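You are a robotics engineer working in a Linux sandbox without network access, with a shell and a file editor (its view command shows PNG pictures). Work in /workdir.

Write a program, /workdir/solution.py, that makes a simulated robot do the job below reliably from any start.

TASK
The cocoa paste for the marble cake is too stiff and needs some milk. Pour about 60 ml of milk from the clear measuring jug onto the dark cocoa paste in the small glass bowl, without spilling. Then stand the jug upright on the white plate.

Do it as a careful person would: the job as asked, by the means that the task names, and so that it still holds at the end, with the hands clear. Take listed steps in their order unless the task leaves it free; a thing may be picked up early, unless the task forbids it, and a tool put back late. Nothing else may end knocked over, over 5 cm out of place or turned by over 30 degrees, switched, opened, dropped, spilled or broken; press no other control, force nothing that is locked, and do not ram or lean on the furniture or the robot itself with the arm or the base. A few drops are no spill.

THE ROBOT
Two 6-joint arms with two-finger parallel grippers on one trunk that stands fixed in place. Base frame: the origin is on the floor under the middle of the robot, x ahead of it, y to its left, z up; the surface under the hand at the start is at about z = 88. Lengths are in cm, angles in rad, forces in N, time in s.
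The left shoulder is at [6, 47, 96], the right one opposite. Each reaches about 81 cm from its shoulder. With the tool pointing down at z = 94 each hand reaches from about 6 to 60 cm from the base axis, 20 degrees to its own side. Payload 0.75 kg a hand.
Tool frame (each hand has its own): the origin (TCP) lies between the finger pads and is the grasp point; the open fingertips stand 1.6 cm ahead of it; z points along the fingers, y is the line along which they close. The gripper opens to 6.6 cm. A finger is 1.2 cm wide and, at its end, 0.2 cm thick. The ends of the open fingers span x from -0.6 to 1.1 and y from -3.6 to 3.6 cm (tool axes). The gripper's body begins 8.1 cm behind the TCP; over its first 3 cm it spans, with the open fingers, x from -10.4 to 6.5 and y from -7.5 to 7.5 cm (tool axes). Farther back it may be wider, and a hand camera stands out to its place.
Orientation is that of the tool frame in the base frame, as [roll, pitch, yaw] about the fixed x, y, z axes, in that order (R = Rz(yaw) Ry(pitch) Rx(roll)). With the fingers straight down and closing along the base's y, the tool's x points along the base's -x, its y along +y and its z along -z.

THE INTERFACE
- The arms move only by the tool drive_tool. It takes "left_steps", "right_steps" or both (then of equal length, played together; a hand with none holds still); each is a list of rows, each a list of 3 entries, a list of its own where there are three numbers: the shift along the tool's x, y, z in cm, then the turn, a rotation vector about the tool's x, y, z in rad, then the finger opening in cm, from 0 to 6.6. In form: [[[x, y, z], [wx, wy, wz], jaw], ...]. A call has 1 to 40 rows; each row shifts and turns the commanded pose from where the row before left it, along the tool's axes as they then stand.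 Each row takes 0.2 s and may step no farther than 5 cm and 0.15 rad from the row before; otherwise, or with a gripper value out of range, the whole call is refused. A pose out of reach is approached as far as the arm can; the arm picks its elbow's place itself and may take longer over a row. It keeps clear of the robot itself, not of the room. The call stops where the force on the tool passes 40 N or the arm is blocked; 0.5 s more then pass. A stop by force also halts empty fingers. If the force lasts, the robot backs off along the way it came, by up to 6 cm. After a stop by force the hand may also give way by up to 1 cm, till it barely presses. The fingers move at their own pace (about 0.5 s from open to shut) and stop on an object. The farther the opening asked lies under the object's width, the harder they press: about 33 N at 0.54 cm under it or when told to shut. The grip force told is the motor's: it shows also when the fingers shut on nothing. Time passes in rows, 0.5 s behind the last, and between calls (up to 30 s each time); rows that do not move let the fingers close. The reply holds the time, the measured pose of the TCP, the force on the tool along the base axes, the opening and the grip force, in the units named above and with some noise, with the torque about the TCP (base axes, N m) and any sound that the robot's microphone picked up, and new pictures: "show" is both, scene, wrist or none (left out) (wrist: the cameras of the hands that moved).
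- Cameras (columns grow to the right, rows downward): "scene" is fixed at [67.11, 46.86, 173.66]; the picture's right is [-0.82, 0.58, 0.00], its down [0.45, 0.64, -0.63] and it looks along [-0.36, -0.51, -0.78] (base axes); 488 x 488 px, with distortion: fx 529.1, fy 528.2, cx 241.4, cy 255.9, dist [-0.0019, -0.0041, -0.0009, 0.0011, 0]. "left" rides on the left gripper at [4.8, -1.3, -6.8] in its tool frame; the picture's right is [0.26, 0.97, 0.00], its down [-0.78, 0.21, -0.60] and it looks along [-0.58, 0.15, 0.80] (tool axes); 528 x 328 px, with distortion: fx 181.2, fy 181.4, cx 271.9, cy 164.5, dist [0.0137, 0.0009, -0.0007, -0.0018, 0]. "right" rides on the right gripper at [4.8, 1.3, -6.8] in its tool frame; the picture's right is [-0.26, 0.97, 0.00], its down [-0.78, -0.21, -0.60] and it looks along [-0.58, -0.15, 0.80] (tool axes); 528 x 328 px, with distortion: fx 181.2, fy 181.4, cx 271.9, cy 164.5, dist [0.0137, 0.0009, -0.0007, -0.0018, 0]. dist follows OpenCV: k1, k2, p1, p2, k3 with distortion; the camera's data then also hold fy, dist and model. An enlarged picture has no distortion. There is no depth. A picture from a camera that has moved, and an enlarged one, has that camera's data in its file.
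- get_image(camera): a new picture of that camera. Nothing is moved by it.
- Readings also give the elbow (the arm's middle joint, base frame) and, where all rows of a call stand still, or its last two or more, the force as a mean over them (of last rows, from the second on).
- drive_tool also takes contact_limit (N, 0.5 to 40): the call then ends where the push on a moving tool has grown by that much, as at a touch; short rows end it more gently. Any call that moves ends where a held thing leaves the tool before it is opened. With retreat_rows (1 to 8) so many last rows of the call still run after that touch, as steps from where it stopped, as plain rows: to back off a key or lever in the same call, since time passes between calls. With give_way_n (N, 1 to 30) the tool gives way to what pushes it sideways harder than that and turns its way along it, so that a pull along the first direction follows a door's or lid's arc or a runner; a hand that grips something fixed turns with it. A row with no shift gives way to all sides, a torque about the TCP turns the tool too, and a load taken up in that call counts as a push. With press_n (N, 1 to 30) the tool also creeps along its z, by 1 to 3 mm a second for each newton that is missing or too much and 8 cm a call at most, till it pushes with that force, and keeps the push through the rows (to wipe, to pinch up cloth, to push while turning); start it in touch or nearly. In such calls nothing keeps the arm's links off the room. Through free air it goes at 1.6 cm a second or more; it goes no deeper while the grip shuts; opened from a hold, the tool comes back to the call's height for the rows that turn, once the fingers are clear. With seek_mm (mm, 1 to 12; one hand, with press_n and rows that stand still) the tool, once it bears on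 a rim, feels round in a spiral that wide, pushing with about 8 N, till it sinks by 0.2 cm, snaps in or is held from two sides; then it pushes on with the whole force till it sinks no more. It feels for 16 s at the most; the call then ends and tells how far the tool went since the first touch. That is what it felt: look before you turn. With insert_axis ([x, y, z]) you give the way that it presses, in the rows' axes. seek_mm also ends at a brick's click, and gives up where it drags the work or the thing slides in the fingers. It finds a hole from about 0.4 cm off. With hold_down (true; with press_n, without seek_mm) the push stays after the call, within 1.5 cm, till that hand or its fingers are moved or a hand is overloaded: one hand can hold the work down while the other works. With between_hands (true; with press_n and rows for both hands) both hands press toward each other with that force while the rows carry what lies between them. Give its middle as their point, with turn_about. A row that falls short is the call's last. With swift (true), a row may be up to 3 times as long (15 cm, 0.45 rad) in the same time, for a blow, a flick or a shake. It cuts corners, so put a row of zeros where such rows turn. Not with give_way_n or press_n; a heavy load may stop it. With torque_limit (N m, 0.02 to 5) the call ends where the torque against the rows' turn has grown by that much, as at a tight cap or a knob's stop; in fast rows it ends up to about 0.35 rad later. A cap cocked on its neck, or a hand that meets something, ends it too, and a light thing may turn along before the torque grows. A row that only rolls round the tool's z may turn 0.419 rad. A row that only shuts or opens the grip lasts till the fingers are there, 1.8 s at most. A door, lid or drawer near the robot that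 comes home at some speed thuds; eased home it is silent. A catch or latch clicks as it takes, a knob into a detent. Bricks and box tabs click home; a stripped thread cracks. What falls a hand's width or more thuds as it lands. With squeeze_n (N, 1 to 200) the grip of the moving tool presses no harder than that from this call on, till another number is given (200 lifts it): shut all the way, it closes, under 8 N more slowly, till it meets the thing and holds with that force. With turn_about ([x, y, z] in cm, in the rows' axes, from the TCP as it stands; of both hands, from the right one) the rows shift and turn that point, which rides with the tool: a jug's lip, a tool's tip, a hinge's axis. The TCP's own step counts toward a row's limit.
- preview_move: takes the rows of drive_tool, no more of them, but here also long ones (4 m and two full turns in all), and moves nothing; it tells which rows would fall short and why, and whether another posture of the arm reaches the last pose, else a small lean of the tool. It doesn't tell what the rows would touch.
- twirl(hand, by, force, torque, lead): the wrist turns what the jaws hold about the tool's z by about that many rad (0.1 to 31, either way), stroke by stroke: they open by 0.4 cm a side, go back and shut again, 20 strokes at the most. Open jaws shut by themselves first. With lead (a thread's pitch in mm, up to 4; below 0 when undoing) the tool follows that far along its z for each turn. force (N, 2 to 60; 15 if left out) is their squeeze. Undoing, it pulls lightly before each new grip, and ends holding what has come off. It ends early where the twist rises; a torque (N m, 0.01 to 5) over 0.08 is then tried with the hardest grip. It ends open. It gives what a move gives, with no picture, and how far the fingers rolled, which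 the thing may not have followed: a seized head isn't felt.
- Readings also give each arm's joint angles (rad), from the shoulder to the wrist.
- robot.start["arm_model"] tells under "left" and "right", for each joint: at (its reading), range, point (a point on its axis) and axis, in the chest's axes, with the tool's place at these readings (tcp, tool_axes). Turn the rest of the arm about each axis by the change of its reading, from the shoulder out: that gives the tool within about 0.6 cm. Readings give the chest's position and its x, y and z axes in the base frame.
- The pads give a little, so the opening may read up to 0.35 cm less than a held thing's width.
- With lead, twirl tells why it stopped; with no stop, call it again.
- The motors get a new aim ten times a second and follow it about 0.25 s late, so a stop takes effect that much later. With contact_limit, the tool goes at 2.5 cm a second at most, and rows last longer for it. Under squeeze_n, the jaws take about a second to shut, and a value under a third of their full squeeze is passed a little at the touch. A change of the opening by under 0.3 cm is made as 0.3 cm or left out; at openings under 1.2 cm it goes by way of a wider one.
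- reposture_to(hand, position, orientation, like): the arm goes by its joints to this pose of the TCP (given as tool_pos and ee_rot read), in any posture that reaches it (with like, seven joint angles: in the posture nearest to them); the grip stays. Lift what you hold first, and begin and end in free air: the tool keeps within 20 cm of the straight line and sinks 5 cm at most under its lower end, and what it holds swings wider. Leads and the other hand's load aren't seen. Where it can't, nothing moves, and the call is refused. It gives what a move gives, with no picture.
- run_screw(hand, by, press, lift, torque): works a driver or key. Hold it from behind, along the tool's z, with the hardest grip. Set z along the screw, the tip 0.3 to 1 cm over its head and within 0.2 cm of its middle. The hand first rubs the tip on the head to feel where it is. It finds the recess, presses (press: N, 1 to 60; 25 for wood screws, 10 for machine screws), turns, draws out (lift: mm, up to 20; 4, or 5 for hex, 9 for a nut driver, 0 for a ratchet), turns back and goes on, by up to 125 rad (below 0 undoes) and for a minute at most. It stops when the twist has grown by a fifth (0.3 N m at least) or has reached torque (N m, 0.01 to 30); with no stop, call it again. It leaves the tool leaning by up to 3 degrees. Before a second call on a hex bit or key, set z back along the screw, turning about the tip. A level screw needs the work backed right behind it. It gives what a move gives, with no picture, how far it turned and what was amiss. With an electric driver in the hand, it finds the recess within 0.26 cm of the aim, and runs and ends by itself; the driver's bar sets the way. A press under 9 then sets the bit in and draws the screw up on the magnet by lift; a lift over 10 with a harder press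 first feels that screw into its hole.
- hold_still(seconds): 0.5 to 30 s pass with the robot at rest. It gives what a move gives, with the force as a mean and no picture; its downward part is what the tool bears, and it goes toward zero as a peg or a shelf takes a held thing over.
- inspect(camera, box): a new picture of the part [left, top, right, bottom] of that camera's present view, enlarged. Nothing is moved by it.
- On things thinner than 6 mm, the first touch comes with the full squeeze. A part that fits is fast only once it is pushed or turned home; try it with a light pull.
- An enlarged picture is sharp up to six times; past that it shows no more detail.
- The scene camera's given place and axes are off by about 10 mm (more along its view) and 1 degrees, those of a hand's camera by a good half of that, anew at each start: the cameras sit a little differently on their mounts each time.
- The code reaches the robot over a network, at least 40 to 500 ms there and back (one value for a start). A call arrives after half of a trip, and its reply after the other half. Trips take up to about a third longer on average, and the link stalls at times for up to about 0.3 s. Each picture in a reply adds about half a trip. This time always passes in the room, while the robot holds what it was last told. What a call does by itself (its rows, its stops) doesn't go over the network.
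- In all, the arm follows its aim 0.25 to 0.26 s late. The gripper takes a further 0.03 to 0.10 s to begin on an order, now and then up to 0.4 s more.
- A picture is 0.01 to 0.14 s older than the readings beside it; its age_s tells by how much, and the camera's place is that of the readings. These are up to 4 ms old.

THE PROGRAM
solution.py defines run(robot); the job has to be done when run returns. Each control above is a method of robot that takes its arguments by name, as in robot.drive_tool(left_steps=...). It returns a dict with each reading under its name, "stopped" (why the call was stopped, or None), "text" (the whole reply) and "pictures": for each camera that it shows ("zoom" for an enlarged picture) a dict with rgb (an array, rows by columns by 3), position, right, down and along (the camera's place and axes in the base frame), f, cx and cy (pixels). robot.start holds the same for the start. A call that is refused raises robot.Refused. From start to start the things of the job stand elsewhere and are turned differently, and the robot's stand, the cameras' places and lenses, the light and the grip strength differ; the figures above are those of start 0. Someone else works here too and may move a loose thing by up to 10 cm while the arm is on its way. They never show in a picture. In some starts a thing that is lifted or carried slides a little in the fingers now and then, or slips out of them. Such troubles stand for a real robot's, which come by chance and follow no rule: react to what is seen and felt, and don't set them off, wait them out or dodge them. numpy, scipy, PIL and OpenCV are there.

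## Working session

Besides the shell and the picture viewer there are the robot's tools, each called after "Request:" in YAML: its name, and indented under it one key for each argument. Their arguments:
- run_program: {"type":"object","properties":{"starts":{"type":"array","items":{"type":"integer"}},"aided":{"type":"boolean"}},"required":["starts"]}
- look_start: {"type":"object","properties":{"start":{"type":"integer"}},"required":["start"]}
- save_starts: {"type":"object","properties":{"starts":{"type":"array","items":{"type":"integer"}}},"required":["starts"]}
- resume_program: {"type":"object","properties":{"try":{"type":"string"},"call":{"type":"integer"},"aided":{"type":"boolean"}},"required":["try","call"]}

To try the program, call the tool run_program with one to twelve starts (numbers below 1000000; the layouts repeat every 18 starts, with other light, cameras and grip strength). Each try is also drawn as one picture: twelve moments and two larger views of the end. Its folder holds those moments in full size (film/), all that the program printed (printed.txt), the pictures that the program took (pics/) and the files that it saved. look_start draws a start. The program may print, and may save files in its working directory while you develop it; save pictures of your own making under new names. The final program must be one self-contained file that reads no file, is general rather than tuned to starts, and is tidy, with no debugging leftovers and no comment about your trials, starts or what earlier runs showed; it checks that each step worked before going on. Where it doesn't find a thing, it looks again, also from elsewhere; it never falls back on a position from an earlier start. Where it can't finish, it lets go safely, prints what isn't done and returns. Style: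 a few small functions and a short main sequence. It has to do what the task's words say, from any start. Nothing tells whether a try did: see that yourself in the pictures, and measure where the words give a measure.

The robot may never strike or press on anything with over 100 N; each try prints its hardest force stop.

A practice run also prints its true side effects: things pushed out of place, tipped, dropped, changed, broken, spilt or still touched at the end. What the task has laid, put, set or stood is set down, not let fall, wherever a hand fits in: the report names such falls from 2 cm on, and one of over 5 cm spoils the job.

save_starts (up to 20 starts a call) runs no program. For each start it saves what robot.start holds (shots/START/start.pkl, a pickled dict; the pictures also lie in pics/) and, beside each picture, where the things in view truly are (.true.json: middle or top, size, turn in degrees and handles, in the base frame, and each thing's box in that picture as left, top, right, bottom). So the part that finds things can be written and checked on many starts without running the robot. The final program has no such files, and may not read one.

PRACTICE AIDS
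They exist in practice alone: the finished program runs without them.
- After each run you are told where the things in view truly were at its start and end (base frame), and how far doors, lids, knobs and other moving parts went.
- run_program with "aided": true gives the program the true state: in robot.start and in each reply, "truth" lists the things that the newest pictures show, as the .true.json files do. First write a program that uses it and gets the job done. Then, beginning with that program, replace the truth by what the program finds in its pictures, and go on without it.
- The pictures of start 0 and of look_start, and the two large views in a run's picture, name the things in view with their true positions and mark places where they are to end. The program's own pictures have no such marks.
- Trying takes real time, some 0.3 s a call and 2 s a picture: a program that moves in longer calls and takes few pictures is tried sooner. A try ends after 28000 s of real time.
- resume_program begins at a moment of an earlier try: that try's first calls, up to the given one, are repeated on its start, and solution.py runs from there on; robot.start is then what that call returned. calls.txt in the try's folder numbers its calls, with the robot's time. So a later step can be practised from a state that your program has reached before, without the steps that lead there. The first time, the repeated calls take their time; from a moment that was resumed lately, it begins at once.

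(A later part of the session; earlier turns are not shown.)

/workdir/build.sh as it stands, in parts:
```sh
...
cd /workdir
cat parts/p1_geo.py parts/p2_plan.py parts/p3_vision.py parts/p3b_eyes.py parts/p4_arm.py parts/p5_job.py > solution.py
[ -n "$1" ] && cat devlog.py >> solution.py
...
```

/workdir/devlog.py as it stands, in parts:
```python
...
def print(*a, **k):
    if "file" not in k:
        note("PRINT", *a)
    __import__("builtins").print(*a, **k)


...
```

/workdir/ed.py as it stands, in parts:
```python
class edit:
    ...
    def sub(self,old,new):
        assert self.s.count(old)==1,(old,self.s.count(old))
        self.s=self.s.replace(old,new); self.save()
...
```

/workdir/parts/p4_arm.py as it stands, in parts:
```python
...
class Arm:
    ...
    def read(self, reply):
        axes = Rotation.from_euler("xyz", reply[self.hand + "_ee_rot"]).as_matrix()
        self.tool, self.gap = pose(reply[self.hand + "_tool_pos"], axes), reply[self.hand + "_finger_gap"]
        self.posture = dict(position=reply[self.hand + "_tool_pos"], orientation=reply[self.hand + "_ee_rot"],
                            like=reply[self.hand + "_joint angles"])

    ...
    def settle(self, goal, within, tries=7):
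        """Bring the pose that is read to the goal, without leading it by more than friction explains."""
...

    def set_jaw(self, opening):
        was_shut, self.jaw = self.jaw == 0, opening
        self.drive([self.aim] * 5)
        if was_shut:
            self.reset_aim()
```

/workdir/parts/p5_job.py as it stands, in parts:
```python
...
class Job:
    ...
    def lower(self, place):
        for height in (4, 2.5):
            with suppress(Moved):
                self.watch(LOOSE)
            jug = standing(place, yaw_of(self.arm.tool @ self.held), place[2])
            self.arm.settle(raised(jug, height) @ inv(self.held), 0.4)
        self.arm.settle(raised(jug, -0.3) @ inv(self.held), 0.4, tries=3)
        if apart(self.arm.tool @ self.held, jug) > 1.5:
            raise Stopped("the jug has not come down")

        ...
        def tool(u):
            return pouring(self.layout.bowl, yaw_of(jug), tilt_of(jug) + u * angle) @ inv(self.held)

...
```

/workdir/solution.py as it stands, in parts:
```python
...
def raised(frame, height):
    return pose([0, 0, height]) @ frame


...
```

View /workdir/m.png

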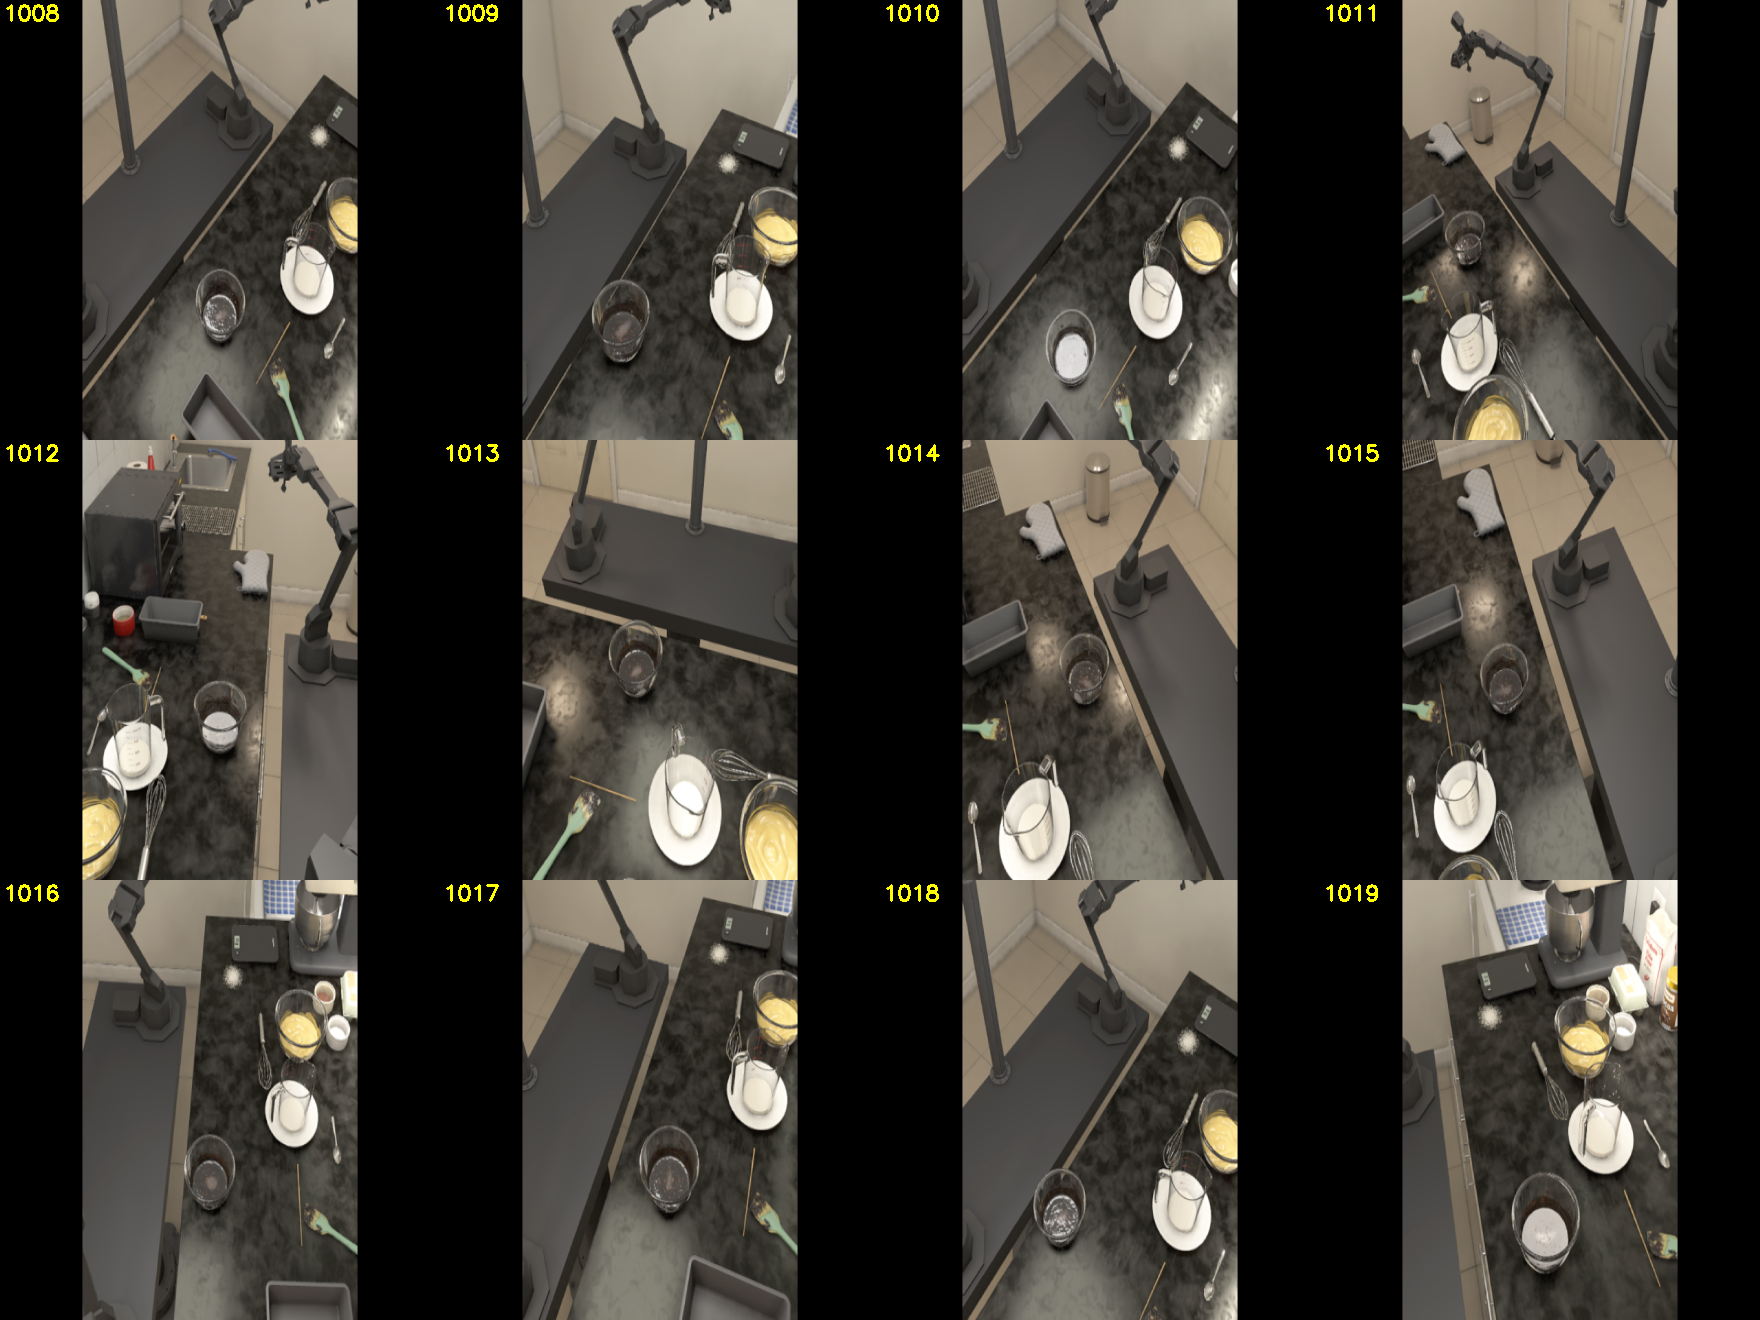

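```bash
cd /workdir && python3 - <<'EOF'
import glob,re
for f in sorted(glob.glob('runs/04[012]*/dev.txt')+glob.glob('runs/03[789]*/dev.txt')):
    L=open(f).read().splitlines()
    for i,l in enumerate(L):
        if ' withdraw' in l and i>2:
            prev=[x for x in L[max(0,i-3):i] if 'settle' in x or 'STOPPED' in x]
            if prev: print(f[5:17].ljust(13),prev[-1][7:150])
EOF
```

```text
037_start12/      settle 1 calls, off 0.06 [ 0.04 -0.04 -0.02] lead [ 0.13  0.09 -0.27] 0.7deg F [2.4, -2.4, 3.9] gap 0.94
037_start12/      settle 1 calls, off 0.21 [0.11 0.03 0.18] lead [ 0.28 -0.02  0.7 ] 1.2deg F [-0.7, -3.6, 4.0] gap 0.61
037_start12/      settle 1 calls, off 0.22 [-0.03 -0.03  0.22] lead [0.01 0.03 0.35] 1.0deg F [0.2, 3.8, 4.9] gap 0.86
037_start12/      settle 1 calls, off 0.08 [-0.04  0.03  0.06] lead [-0.08 -0.2   0.6 ] 0.9deg F [4.4, -0.3, 4.0] gap 0.61
037_start13/      settle 1 calls, off 0.14 [ 0.02 -0.04  0.05] lead [-0.03  0.1  -0.38] 0.2deg F [-1.3, 1.4, 5.4] gap 0.90
037_start13/      settle 1 calls, off 0.36 [ 0.07 -0.07  0.35] lead [ 0.04 -0.06  0.44] 0.8deg F [0.1, 2.1, 4.5] gap 0.49
037_start13/      settle 1 calls, off 0.10 [-0.    0.   -0.09] lead [-0.08 -0.33  0.9 ] 1.5deg F [2.2, -1.2, 4.5] gap 0.41
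037_start133      settle 2 calls, off 0.35 [-0.03 -0.02  0.35] lead [ 0.1  -0.12 -1.11] 1.2deg F [-0.7, -10.0, 7.1] gap 0.28
037_start133      settle 1 calls, off 0.27 [ 0.13 -0.07  0.22] lead [-0.09  0.07 -0.35] 0.8deg F [1.8, -2.5, 4.1] gap 0.55
037_start21/      settle 3 calls, off 0.67 [0.19 0.01 0.64] lead [-0.46 -0.02 -1.45] 2.3deg F [-4.9, 17.0, 13.3] gap 0.94
037_start21/      settle 3 calls, off 0.88 [-0.3   0.23  0.79] lead [ 0.48 -0.66 -2.87] 4.8deg F [-6.0, -1.0, 16.4] gap 0.57
037_start21/      settle 3 calls, off 0.84 [-0.08 -0.22  0.81] lead [ 0.29  0.58 -0.61] 2.0deg F [2.6, -4.0, 8.7] gap 0.81
037_start31/      settle 3 calls, off 0.46 [0.14 0.1  0.43] lead [-0.14 -0.24 -0.87] 2.0deg F [-4.2, 6.1, 16.1] gap 0.96
037_start31/      settle 1 calls, off 0.34 [ 0.09 -0.02  0.33] lead [-0.04 -0.03  0.4 ] 0.8deg F [-4.5, -6.1, 4.0] gap 0.62
037_start31/      settle 1 calls, off 0.26 [ 0.03 -0.21  0.16] lead [0.06 0.06 0.87] 1.3deg F [0.2, 0.5, 2.6] gap 0.62
037_start350      settle 2 calls, off 0.38 [ 0.03 -0.2   0.14] lead [-0.17  0.02 -0.73] 1.7deg F [2.1, -7.7, 8.0] gap 0.38
037_start350      settle 2 calls, off 0.33 [-0.04  0.07  0.32] lead [ 0.02 -0.12  0.29] 0.5deg F [-5.2, 1.5, 5.1] gap 0.59
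037_start38/      settle 2 calls, off 0.14 [-0.03 -0.08  0.07] lead [-0.13 -0.02 -0.4 ] 0.3deg F [-4.7, -3.0, 3.3] gap 0.48
037_start45/      settle 2 calls, off 0.39 [0.15 0.05 0.35] lead [-0.27 -0.11 -1.07] 0.8deg F [7.6, -0.2, 10.7] gap 0.78
041_start133      settle 1 calls, off 0.22 [0.03 0.03 0.21] lead [ 0.06 -0.26 -0.5 ] 0.3deg F [0.4, 2.7, 4.3] gap 0.53
041_start133      settle 1 calls, off 0.29 [0.14 0.01 0.26] lead [ 0.07  0.2  -0.52] 0.6deg F [-1.3, 0.7, 4.1] gap 0.68
041_start31/      settle 1 calls, off 0.40 [ 0.04 -0.    0.39] lead [-0.02 -0.06 -0.56] 0.2deg F [-1.1, 0.4, 8.6] gap 0.84
041_start31/      settle 1 calls, off 0.31 [-0.03  0.04  0.31] lead [-0.26 -0.03  0.38] 0.4deg F [1.4, 1.1, 4.9] gap 0.62
041_start31/      settle 1 calls, off 0.06 [-0.03 -0.01 -0.04] lead [-0.05 -0.42  0.56] 1.1deg F [-5.5, 10.6, 2.8] gap 2.16
041_start31/      settle 1 calls, off 0.13 [ 0.05 -0.05  0.11] lead [-0.07 -0.08  0.78] 1.2deg F [1.5, 0.5, 3.7] gap 0.60
041_start38/      settle 1 calls, off 0.40 [-0.02  0.19  0.35] lead [-0.15 -0.07 -0.73] 0.6deg F [2.4, 2.8, 8.2] gap 0.43
041_start38/      settle 3 calls, off 0.54 [-0.13 -0.18  0.49] lead [ 0.08  0.3  -1.2 ] 1.6deg F [-3.0, -0.5, 8.8] gap 0.58
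041_start400      settle 1 calls, off 0.16 [-0.03  0.05  0.11] lead [0.04 0.   0.18] 0.8deg F [0.3, -3.3, 5.9] gap 0.67
041_start400      settle 1 calls, off 0.18 [-0.13  0.    0.12] lead [-0.22  0.05  0.43] 0.7deg F [0.0, 4.2, 3.4] gap 0.53
041_start400      settle 2 calls, off 0.36 [0.13 0.02 0.34] lead [-0.12 -0.02  0.1 ] 0.3deg F [-4.2, 2.9, 4.3] gap 0.62
041_start402      settle 1 calls, off 0.17 [-0.12  0.01  0.13] lead [-0.06  0.17 -0.45] 0.3deg F [0.6, 2.2, 5.3] gap 0.60
041_start402      settle 1 calls, off 0.28 [ 0.02 -0.15  0.24] lead [0.03 0.06 0.45] 1.0deg F [3.4, -1.7, 3.3] gap 0.56
041_start406      settle 3 calls, off 0.52 [ 0.28 -0.1   0.43] lead [-0.46  0.12 -1.39] 2.1deg F [0.6, 9.6, 11.1] gap 0.83
041_start406      settle 3 calls, off 1.32 [-0.17 -0.29  1.27] lead [ 0.18  0.65 -3.83] 4.2deg F [-11.7, 6.5, 18.9] gap 0.60
041_start411      settle 1 calls, off 0.34 [0.04 0.03 0.34] lead [ 0.04 -0.03 -0.36] 0.3deg F [-0.9, 0.1, 5.2] gap 0.62
041_start411      settle 3 calls, off 0.20 [-0.2   0.02  0.03] lead [ 0.07 -0.04 -0.32] 0.6deg F [-5.4, 5.7, 4.0] gap 0.78
041_start45/      settle 1 calls, off 0.19 [0.09 0.   0.17] lead [-0.16  0.11 -0.52] 0.9deg F [0.7, 0.3, 5.3] gap 0.85
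041_start45/      settle 1 calls, off 0.24 [0.02 0.06 0.23] lead [0.04 0.01 0.43] 1.3deg F [0.4, -2.7, 4.2] gap 0.67
041_start45/      settle 1 calls, off 0.15 [ 0.09  0.08 -0.08] lead [-0.05 -0.11  0.9 ] 1.0deg F [1.4, -0.6, 2.3] gap 0.56
042_start3/d      settle 3 calls, off 0.63 [0.16 0.11 0.6 ] lead [-0.19 -0.49  0.23] 0.7deg F [-2.5, 15.7, 5.4] gap 0.80
042_start3/d      settle 1 calls, off 0.29 [0.17 0.03 0.23] lead [-0.35 -0.03 -0.38] 0.5deg F [1.6, 1.0, 6.3] gap 0.56
042_start38/      settle 1 calls, off 0.31 [-0.09  0.03  0.3 ] lead [ 0.02 -0.12 -0.79] 0.6deg F [-0.7, 2.1, 6.7] gap 0.65
```

```bash
cd /workdir && for d in runs/041_start400 runs/041_start406 runs/041_start45 runs/041_start402; do echo == $d; awk '/stand_on_plate/{p=1} p' $d/dev.txt | cut -c1-210; done
```

```text
== runs/041_start400
 296.4 stand_on_plate
 296.4 carry [63.95  6.28 88.6 ] yaw -150.0 tilt 0.0 6.0
 296.4   o050 bowl [38.64 -5.14 87.85] 0.87 TRUE [38.8, -5.3, 92.5] yaw -178.0 tilt 0 z [88.0, 97.0]
 309.6   o051 plate [63.95  6.28 88.34] 0.58 TRUE [64.0, 6.0, 89.0] yaw -90.0 tilt 0 z [88.0, 90.0]
 309.6   o052 plate [63.95  6.28 88.33] 0.61 TRUE [64.0, 6.0, 89.0] yaw -90.0 tilt 0 z [88.0, 90.0]
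 309.6 put_down [63.95  6.28 88.6 ]
 309.6   o053 watch [63.29  6.82 93.33] yaw -151.4 tilt 2.8 ml 75.0 g 0.79 w 0.42 moved 0.7 3deg TRUE [62.5, 5.6, 100.4] yaw -152.0 tilt 4 z [92.6, 108.1]
 313.8     settle 1 calls, off 0.18 [-0.1  -0.12  0.09] lead [0.06 0.05 0.84] 1.4deg F [2.0, -1.4, 2.7] gap 0.62
 313.8   o054 watch [63.89  5.97 92.97] yaw -153.1 tilt 0.3 ml 72.3 g 0.77 w 0.44 moved 0.3 2deg TRUE [62.9, 5.1, 100.0] yaw -152.0 tilt 1 z [92.6, 107.4]
 316.4     settle 1 calls, off 0.11 [-0.11 -0.01 -0.02] lead [0.17 0.06 0.86] 1.5deg F [1.8, -1.4, 3.0] gap 0.62
 319.2     settle 2 calls, off 0.36 [0.13 0.02 0.34] lead [-0.12 -0.02  0.1 ] 0.3deg F [-4.2, 2.9, 4.3] gap 0.62
 319.2 withdraw
 321.7     jaw left 2.2 gap 2.21 [56.34  1.36 96.89] TRUE [63.2, 5.4, 95.9] yaw -152.0 tilt 0 z [88.6, 103.1]
 329.5     backed out TRUE [63.2, 5.4, 95.9] yaw -152.0 tilt 0 z [88.6, 103.1]
 339.4   o055 fit_st [64.37  6.24 88.83] yaw -152.9 tilt 0.9 ml 58.0 g 0.86 w 0.45 moved 0.1 1deg TRUE [63.2, 5.4, 95.9] yaw -152.0 tilt 0 z [88.6, 103.1]
 339.4 end; calls 193 real 1507 s
== runs/041_start406
 255.7 stand_on_plate
 255.7 carry [63.75  4.06 88.6 ] yaw -150.0 tilt 0.0 6.0
 255.7   o046 bowl [ 31.8  -22.65  88.7 ] 0.85 TRUE [32.7, -21.1, 92.5] yaw -81.0 tilt 0 z [88.0, 97.0]
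 271.2   o047 plate [63.87  3.79 89.31] 0.61 TRUE [64.0, 6.0, 89.0] yaw -90.0 tilt 0 z [88.0, 90.0]
 271.2 put_down [63.87  3.79 88.6 ]
 271.2   o048 watch [62.95  2.38 94.  ] yaw -152.4 tilt 7.2 ml 68.0 g 0.67 w 0.27 moved 1.3 7deg TRUE [62.5, 4.6, 100.3] yaw -150.0 tilt 7 z [92.0, 108.6]
 271.2   o049 watch [62.94  2.4  94.04] yaw -152.5 tilt 7.2 ml 67.9 g 0.67 w 0.27 moved 1.3 7deg TRUE [62.5, 4.6, 100.3] yaw -150.0 tilt 7 z [92.0, 108.6]
 271.2   o050 watch [62.95  2.38 94.  ] yaw -152.4 tilt 7.2 ml 68.0 g 0.67 w 0.27 moved 1.3 7deg TRUE [62.5, 4.6, 100.3] yaw -150.0 tilt 7 z [92.0, 108.6]
 275.9     settle 1 calls, off 0.25 [0.2  0.16 0.03] lead [-0.19 -0.08  0.68] 1.0deg F [5.7, -1.7, 3.1] gap 0.57
 275.9   o051 watch [64.04  4.53 93.01] yaw -151.2 tilt 0.4 ml 59.0 g 0.70 w 0.35 moved 0.5 1deg TRUE [63.1, 5.7, 98.9] yaw -149.0 tilt 3 z [91.3, 106.4]
 278.5     settle 1 calls, off 0.37 [ 0.08 -0.02  0.36] lead [-0.27 -0.06  0.31] 0.8deg F [3.8, -2.0, 3.4] gap 0.57
 283.0     LEAD left 3.9 [ 0.18  0.65 -3.83] 4.2deg at [55.55 -1.07 97.2 ]
 283.0     settle 3 calls, off 1.32 [-0.17 -0.29  1.27] lead [ 0.18  0.65 -3.83] 4.2deg F [-11.7, 6.5, 18.9] gap 0.60
 283.0 withdraw
 285.8     jaw left 2.2 gap 2.19 [55.81 -0.55 92.92] TRUE [63.5, 5.0, 95.9] yaw -150.0 tilt 0 z [88.6, 103.1]
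 294.5     backed out TRUE [63.0, 5.0, 95.9] yaw -155.0 tilt 0 z [88.6, 103.1]
 304.9   o052 fit_st [64.31  2.97 89.29] yaw -157.5 tilt 0.9 ml 88.4 g 0.87 w 0.47 moved 0.4 0deg TRUE [63.0, 5.0, 95.9] yaw -155.0 tilt 0 z [88.6, 103.1]
 304.9 end; calls 170 real 1718 s
== runs/041_start45
 303.6 stand_on_plate
 303.6 carry [62.73 15.86 88.6 ] yaw -150.0 tilt 0.0 6.0
 303.6   o061 bowl [ 42.17 -15.47  88.11] 0.85 TRUE [42.7, -14.7, 92.5] yaw -102.0 tilt 0 z [88.0, 97.0]
 308.6     LEAD left 4.0 [0.14 0.56 4.01] 3.4deg at [ 31.37  -4.78 106.33]
 317.4     LEAD left 3.7 [-0.54  0.54  3.61] 3.6deg at [ 55.14   9.64 107.48]
 318.8     LEAD left 3.7 [-0.41  0.47  3.63] 3.5deg at [ 55.05  10.4  107.04]
 320.8   o062 plate [62.81 16.   87.64] 0.75 TRUE [64.0, 16.0, 89.0] yaw -90.0 tilt 0 z [88.0, 90.0]
 320.8 put_down [62.81 16.   88.6 ]
 320.8   o063 watch [60.65 16.15 92.04] yaw -150.1 tilt 7.6 ml 74.3 g 0.72 w 0.51 moved 1.5 7deg TRUE [61.1, 14.7, 99.9] yaw -154.0 tilt 7 z [91.5, 108.2]
 320.8   o064 watch [60.64 16.13 92.07] yaw -153.4 tilt 7.7 ml 73.4 g 0.79 w 0.51 moved 1.6 8deg TRUE [61.1, 14.7, 99.9] yaw -154.0 tilt 7 z [91.5, 108.2]
 325.8     settle 1 calls, off 0.21 [ 0.04  0.05 -0.2 ] lead [0.09 0.13 1.08] 1.4deg F [3.8, -3.3, 3.1] gap 0.56
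 325.8   o065 watch [62.89 15.9  92.76] yaw -153.8 tilt 1.1 ml 74.3 g 0.82 w 0.67 moved 0.4 1deg TRUE [62.4, 15.0, 100.5] yaw -154.0 tilt 2 z [93.1, 108.0]
 328.2     settle 1 calls, off 0.32 [0.04 0.17 0.27] lead [ 0.05 -0.04  0.81] 1.2deg F [4.0, -0.4, 4.9] gap 0.56
 329.8     settle 1 calls, off 0.15 [ 0.09  0.08 -0.08] lead [-0.05 -0.11  0.9 ] 1.0deg F [1.4, -0.6, 2.3] gap 0.56
 329.8 withdraw
 332.5     jaw left 2.2 gap 2.16 [55.47 11.36 97.62] TRUE [62.7, 14.9, 95.9] yaw -154.0 tilt 0 z [88.6, 103.1]
 339.9     backed out TRUE [62.7, 14.9, 95.9] yaw -154.0 tilt 0 z [88.6, 103.1]
 349.0   o066 fit_st [62.94 15.96 88.07] yaw -154.0 tilt 1.1 ml 73.1 g 0.89 w 0.45 moved 0.2 1deg TRUE [62.7, 14.9, 95.9] yaw -154.0 tilt 0 z [88.6, 103.1]
 349.0 end; calls 196 real 1543 s
== runs/041_start402
 219.3 stand_on_plate
 219.3 carry [64.89  6.36 88.6 ] yaw -150.0 tilt 0.0 6.0
 219.3   o039 bowl [ 39.06 -18.91  87.82] 0.88 TRUE [38.1, -19.5, 92.5] yaw 71.0 tilt 0 z [88.0, 97.0]
 235.2   o040 plate [64.9   6.44 87.66] 0.57 TRUE [64.0, 6.0, 89.0] yaw -90.0 tilt 0 z [88.0, 90.0]
 235.2   o041 plate [64.9   6.43 87.67] 0.56 TRUE [64.0, 6.0, 89.0] yaw -90.0 tilt 0 z [88.0, 90.0]
 235.2   o042 plate [76.03  4.36 88.01] 0.06 TRUE [64.0, 6.0, 89.0] yaw -90.0 tilt 0 z [88.0, 90.0]
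 235.2 put_down [64.9   6.44 88.6 ]
 235.2   o043 watch [65.33  6.89 92.83] yaw -150.1 tilt 2.4 ml 42.4 g 0.69 w 0.41 moved 1.6 2deg TRUE [63.2, 6.5, 101.0] yaw -151.0 tilt 3 z [93.2, 108.7]
 235.2   o044 watch [65.29  6.98 92.98] yaw -150.1 tilt 3.3 ml 42.5 g 0.69 w 0.39 moved 1.7 3deg TRUE [63.2, 6.5, 101.0] yaw -151.0 tilt 3 z [93.2, 108.7]
 235.2   o045 watch [65.32  6.88 92.83] yaw -150.0 tilt 2.5 ml 41.5 g 0.69 w 0.39 moved 1.6 2deg TRUE [63.2, 6.5, 101.0] yaw -151.0 tilt 3 z [93.2, 108.7]
 242.0     settle 2 calls, off 0.36 [ 0.15  0.11 -0.31] lead [-0.23 -0.22  1.04] 1.0deg F [-0.8, 1.3, -0.3] gap 0.56
 242.0   o046 watch [64.98  6.72 92.64] yaw -150.1 tilt 0.4 ml 46.0 g 0.70 w 0.42 moved 0.5 1deg TRUE [62.7, 5.9, 100.5] yaw -151.0 tilt 0 z [93.3, 107.8]
 245.6     settle 2 calls, off 0.34 [-0.07 -0.05 -0.32] lead [ 0.05 -0.09  0.69] 1.0deg F [-4.6, 4.5, 1.9] gap 0.56
 247.4     settle 1 calls, off 0.28 [ 0.02 -0.15  0.24] lead [0.03 0.06 0.45] 1.0deg F [3.4, -1.7, 3.3] gap 0.56
 247.4 withdraw
 250.4     jaw left 2.2 gap 2.16 [56.05  0.06 97.49] TRUE [63.0, 5.4, 95.9] yaw -147.0 tilt 0 z [88.6, 103.1]
 257.6     backed out TRUE [63.0, 5.4, 95.9] yaw -147.0 tilt 0 z [88.6, 103.1]
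 267.6   o047 fit_st [65.13  6.37 88.03] yaw -147.8 tilt 0.7 ml 46.8 g 0.88 w 0.51 moved 0.1 1deg TRUE [63.0, 5.4, 95.9] yaw -147.0 tilt 0 z [88.6, 103.1]
 267.6 end; calls 147 real 1426 s
```

```bash
cd /workdir && cp solution.py solution_043.py && cp -r parts parts_v043 && cat > e29.py <<'EOF'
from ed import edit
a=edit('parts/p4_arm.py')
a.sub('''    def set_jaw(self, opening):
''','''    def descend(self, goal):
        """Go down to the goal from a little above it: at last by short steps, and only while the hand still sinks."""
        for step in 2.5, 0.5, 0.5, 0.5, 0.5:
            height = self.tool[2, 3]
            self.settle(raised(goal, max(0, height - goal[2, 3] - step)), 0.3, tries=1)
            if self.tool[2, 3] > height - 0.15:
                return

    def set_jaw(self, opening):
''')
j=edit('parts/p5_job.py')
j.sub('''        self.arm.settle(raised(jug, -0.3) @ inv(self.held), 0.4, tries=3)
''','''        self.arm.descend(raised(jug, -0.3) @ inv(self.held))
''')
EOF
python3 e29.py && ./build.sh dev
```

```text
1365 solution.py
```

Request:
run_program:
  starts: [1016,406,21,133,1018,3]
  aided: true

```text
start 1016: the program ran to its end; ended at 319 s after 158 calls; force stops 0; side effects: none; picture: runs/044_start1016/film.png
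truly, at the start (base frame, cm): measuring jug middle [38.6, 16.0, 95.2], turned 110.0 degrees; small glass bowl middle [34.4, -10.6, 92.5], turned 127.0 degrees; side plate middle [64.0, 11.0, 89.0], turned -90.0 degrees; whisk middle [53.5, 31.0, 90.7], turned -87.0 degrees; pastry brush middle [63.0, -49.5, 88.6], turned -2.0 degrees; oven glove middle [35.7, -81.9, 89.4], turned -86.0 degrees; loaf tin middle [65.5, -39.5, 91.5], turned 2.0 degrees
truly, at the end (base frame, cm): measuring jug middle [63.0, 10.3, 95.9], turned -151.0 degrees; small glass bowl middle [34.4, -10.6, 92.5], turned 127.0 degrees; side plate middle [64.0, 11.0, 89.0], turned -90.0 degrees; kitchen scale tare button middle [41.6, 69.2, 89.9], slid to -0.0 (shut 0.0, open 0.2); kitchen scale middle [50.0, 75.0, 88.9], turned -88.0 degrees
truly, parts that move: kitchen scale tare button slides from 0 (shut) to 2 (open) mm: -0 at the start, -0 to -0 on the way, -0 at the end; baking cupboard drawer slides from 0 (shut) to 475 (open) mm: 0 at the start, 0 to 0 on the way, 0 at the end; top tool cabinet drawer slides from 0 (shut) to 475 (open) mm: 0 at the start, 0 to 0 on the way, 0 at the end
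Trying again: the jug has slid in the fingers.
Poured 59 ml.

start 406: the program ran to its end; ended at 305 s after 177 calls; force stops 0; side effects: none; picture: runs/044_start406/film.png
truly, at the start (base frame, cm): measuring jug middle [33.7, 11.8, 95.2], turned -97.0 degrees; small glass bowl middle [32.7, -21.1, 92.5], turned -81.0 degrees; side plate middle [64.0, 6.0, 89.0], turned -90.0 degrees; whisk middle [53.5, 26.0, 90.7], turned -87.0 degrees; kitchen scale middle [50.0, 70.0, 88.9], turned -88.0 degrees
truly, at the end (base frame, cm): measuring jug middle [62.8, 5.3, 95.9], turned -158.0 degrees; small glass bowl middle [32.7, -21.1, 92.5], turned -81.0 degrees; side plate middle [64.0, 6.0, 89.0], turned -90.0 degrees; oven glove middle [35.6, -86.9, 89.4], turned -86.0 degrees; kitchen scale middle [50.0, 70.0, 88.9], turned -88.0 degrees
truly, parts that move: baking cupboard drawer slides from 0 (shut) to 475 (open) mm: 0 at the start, 0 to 0 on the way, 0 at the end; oven door turns from 0 (shut) to 88 (open) degrees: -0 at the start, -0 to -0 on the way, -0 at the end
Poured 59 ml.

start 21: the program ran to its end; ended at 369 s after 201 calls; force stops 0; side effects: none; picture: runs/044_start21/film.png
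truly, at the start (base frame, cm): measuring jug middle [36.0, -6.7, 95.2], turned -3.0 degrees; small glass bowl middle [49.5, -28.8, 92.5], turned -111.0 degrees; side plate middle [64.0, 1.0, 89.0], turned -90.0 degrees; kitchen scale tare button middle [41.6, 59.2, 89.9], slid to -0.0 (shut 0.0, open 0.2); kitchen scale middle [50.0, 65.0, 88.9], turned -88.0 degrees; whisk middle [53.5, 21.0, 90.7], turned -87.0 degrees
truly, at the end (base frame, cm): measuring jug middle [62.7, 2.0, 95.9], turned 154.0 degrees; small glass bowl middle [49.5, -28.8, 92.5], turned -111.0 degrees; side plate middle [64.0, 1.0, 89.0], turned -90.0 degrees; oven glove middle [35.6, -91.9, 89.4], turned -86.0 degrees; kitchen scale tare button middle [41.6, 59.2, 89.9], slid to -0.0 (shut 0.0, open 0.2)
truly, parts that move: kitchen scale tare button slides from 0 (shut) to 2 (open) mm: -0 at the start, -0 to -0 on the way, -0 at the end; baking cupboard drawer slides from 0 (shut) to 475 (open) mm: 0 at the start, 0 to 0 on the way, 0 at the end
Trying again: the jug has slid in the fingers.
Poured 66 ml.

start 133: the program ran to its end; ended at 317 s after 151 calls; force stops 0; side effects: none; picture: runs/044_start133/film.png
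truly, at the start (base frame, cm): measuring jug middle [31.4, 13.4, 95.2], turned -176.0 degrees; small glass bowl middle [43.4, -16.3, 92.5], turned -173.0 degrees; side plate middle [64.0, 6.0, 89.0], turned -90.0 degrees; whisk middle [53.5, 26.0, 90.7], turned -87.0 degrees
truly, at the end (base frame, cm): measuring jug middle [62.9, 5.1, 95.9], turned -152.0 degrees; small glass bowl middle [43.4, -16.3, 92.5], turned -173.0 degrees; side plate middle [64.0, 6.0, 89.0], turned -90.0 degrees; oven glove middle [35.7, -86.9, 89.4], turned -86.0 degrees; kitchen scale tare button middle [41.6, 64.2, 89.9], slid to -0.0 (shut 0.0, open 0.2); kitchen scale middle [50.0, 70.0, 88.9], turned -88.0 degrees
truly, parts that move: kitchen scale tare button slides from 0 (shut) to 2 (open) mm: -0 at the start, -0 to -0 on the way, -0 at the end; baking cupboard drawer slides from 0 (shut) to 475 (open) mm: 0 at the start, 0 to 0 on the way, 0 at the end; top tool cabinet drawer slides from 0 (shut) to 475 (open) mm: 0 at the start, 0 to 0 on the way, 0 at the end
Poured 63 ml.

start 1018: the program ran to its end; ended at 276 s after 170 calls; force stops 0; side effects: none; picture: runs/044_start1018/film.png
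truly, at the start (base frame, cm): measuring jug middle [33.7, 11.8, 95.2], turned -97.0 degrees; small glass bowl middle [32.7, -21.1, 92.5], turned -81.0 degrees; side plate middle [64.0, 6.0, 89.0], turned -90.0 degrees; whisk middle [53.5, 26.0, 90.7], turned -87.0 degrees
truly, at the end (base frame, cm): measuring jug middle [62.8, 5.3, 95.9], turned -150.0 degrees; small glass bowl middle [32.7, -21.1, 92.5], turned -81.0 degrees; side plate middle [64.0, 6.0, 89.0], turned -90.0 degrees; kitchen scale tare button middle [41.6, 64.2, 89.9], slid to -0.0 (shut 0.0, open 0.2); kitchen scale middle [50.0, 70.0, 88.9], turned -88.0 degrees
truly, parts that move: kitchen scale tare button slides from 0 (shut) to 2 (open) mm: -0 at the start, -0 to -0 on the way, -0 at the end; baking cupboard drawer slides from 0 (shut) to 475 (open) mm: 0 at the start, 0 to 0 on the way, 0 at the end
Poured 58 ml.

start 3: the program ran to its end; ended at 647 s after 366 calls; force stops 0; side effects: none; picture: runs/044_start3/film.png
truly, at the start (base frame, cm): measuring jug middle [36.0, -6.7, 95.2], turned -3.0 degrees; small glass bowl middle [49.5, -28.8, 92.5], turned -111.0 degrees; side plate middle [64.0, 1.0, 89.0], turned -90.0 degrees; kitchen scale tare button middle [41.6, 59.2, 89.9], slid to -0.0 (shut 0.0, open 0.2); kitchen scale middle [50.0, 65.0, 88.9], turned -88.0 degrees; whisk middle [53.5, 21.0, 90.7], turned -87.0 degrees
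truly, at the end (base frame, cm): measuring jug middle [63.2, 0.2, 95.9], turned -146.0 degrees; small glass bowl middle [49.5, -28.8, 92.5], turned -111.0 degrees; side plate middle [64.0, 1.0, 89.0], turned -90.0 degrees; kitchen scale tare button middle [41.6, 59.2, 89.9], slid to -0.0 (shut 0.0, open 0.2)
truly, parts that move: kitchen scale tare button slides from 0 (shut) to 2 (open) mm: -0 at the start, -0 to -0 on the way, -0 at the end; baking cupboard drawer slides from 0 (shut) to 475 (open) mm: 0 at the start, 0 to 0 on the way, 0 at the end
Trying again: the jug has slid in the fingers.
Trying again: the right arm would run into a limit.
Poured 64 ml.
```

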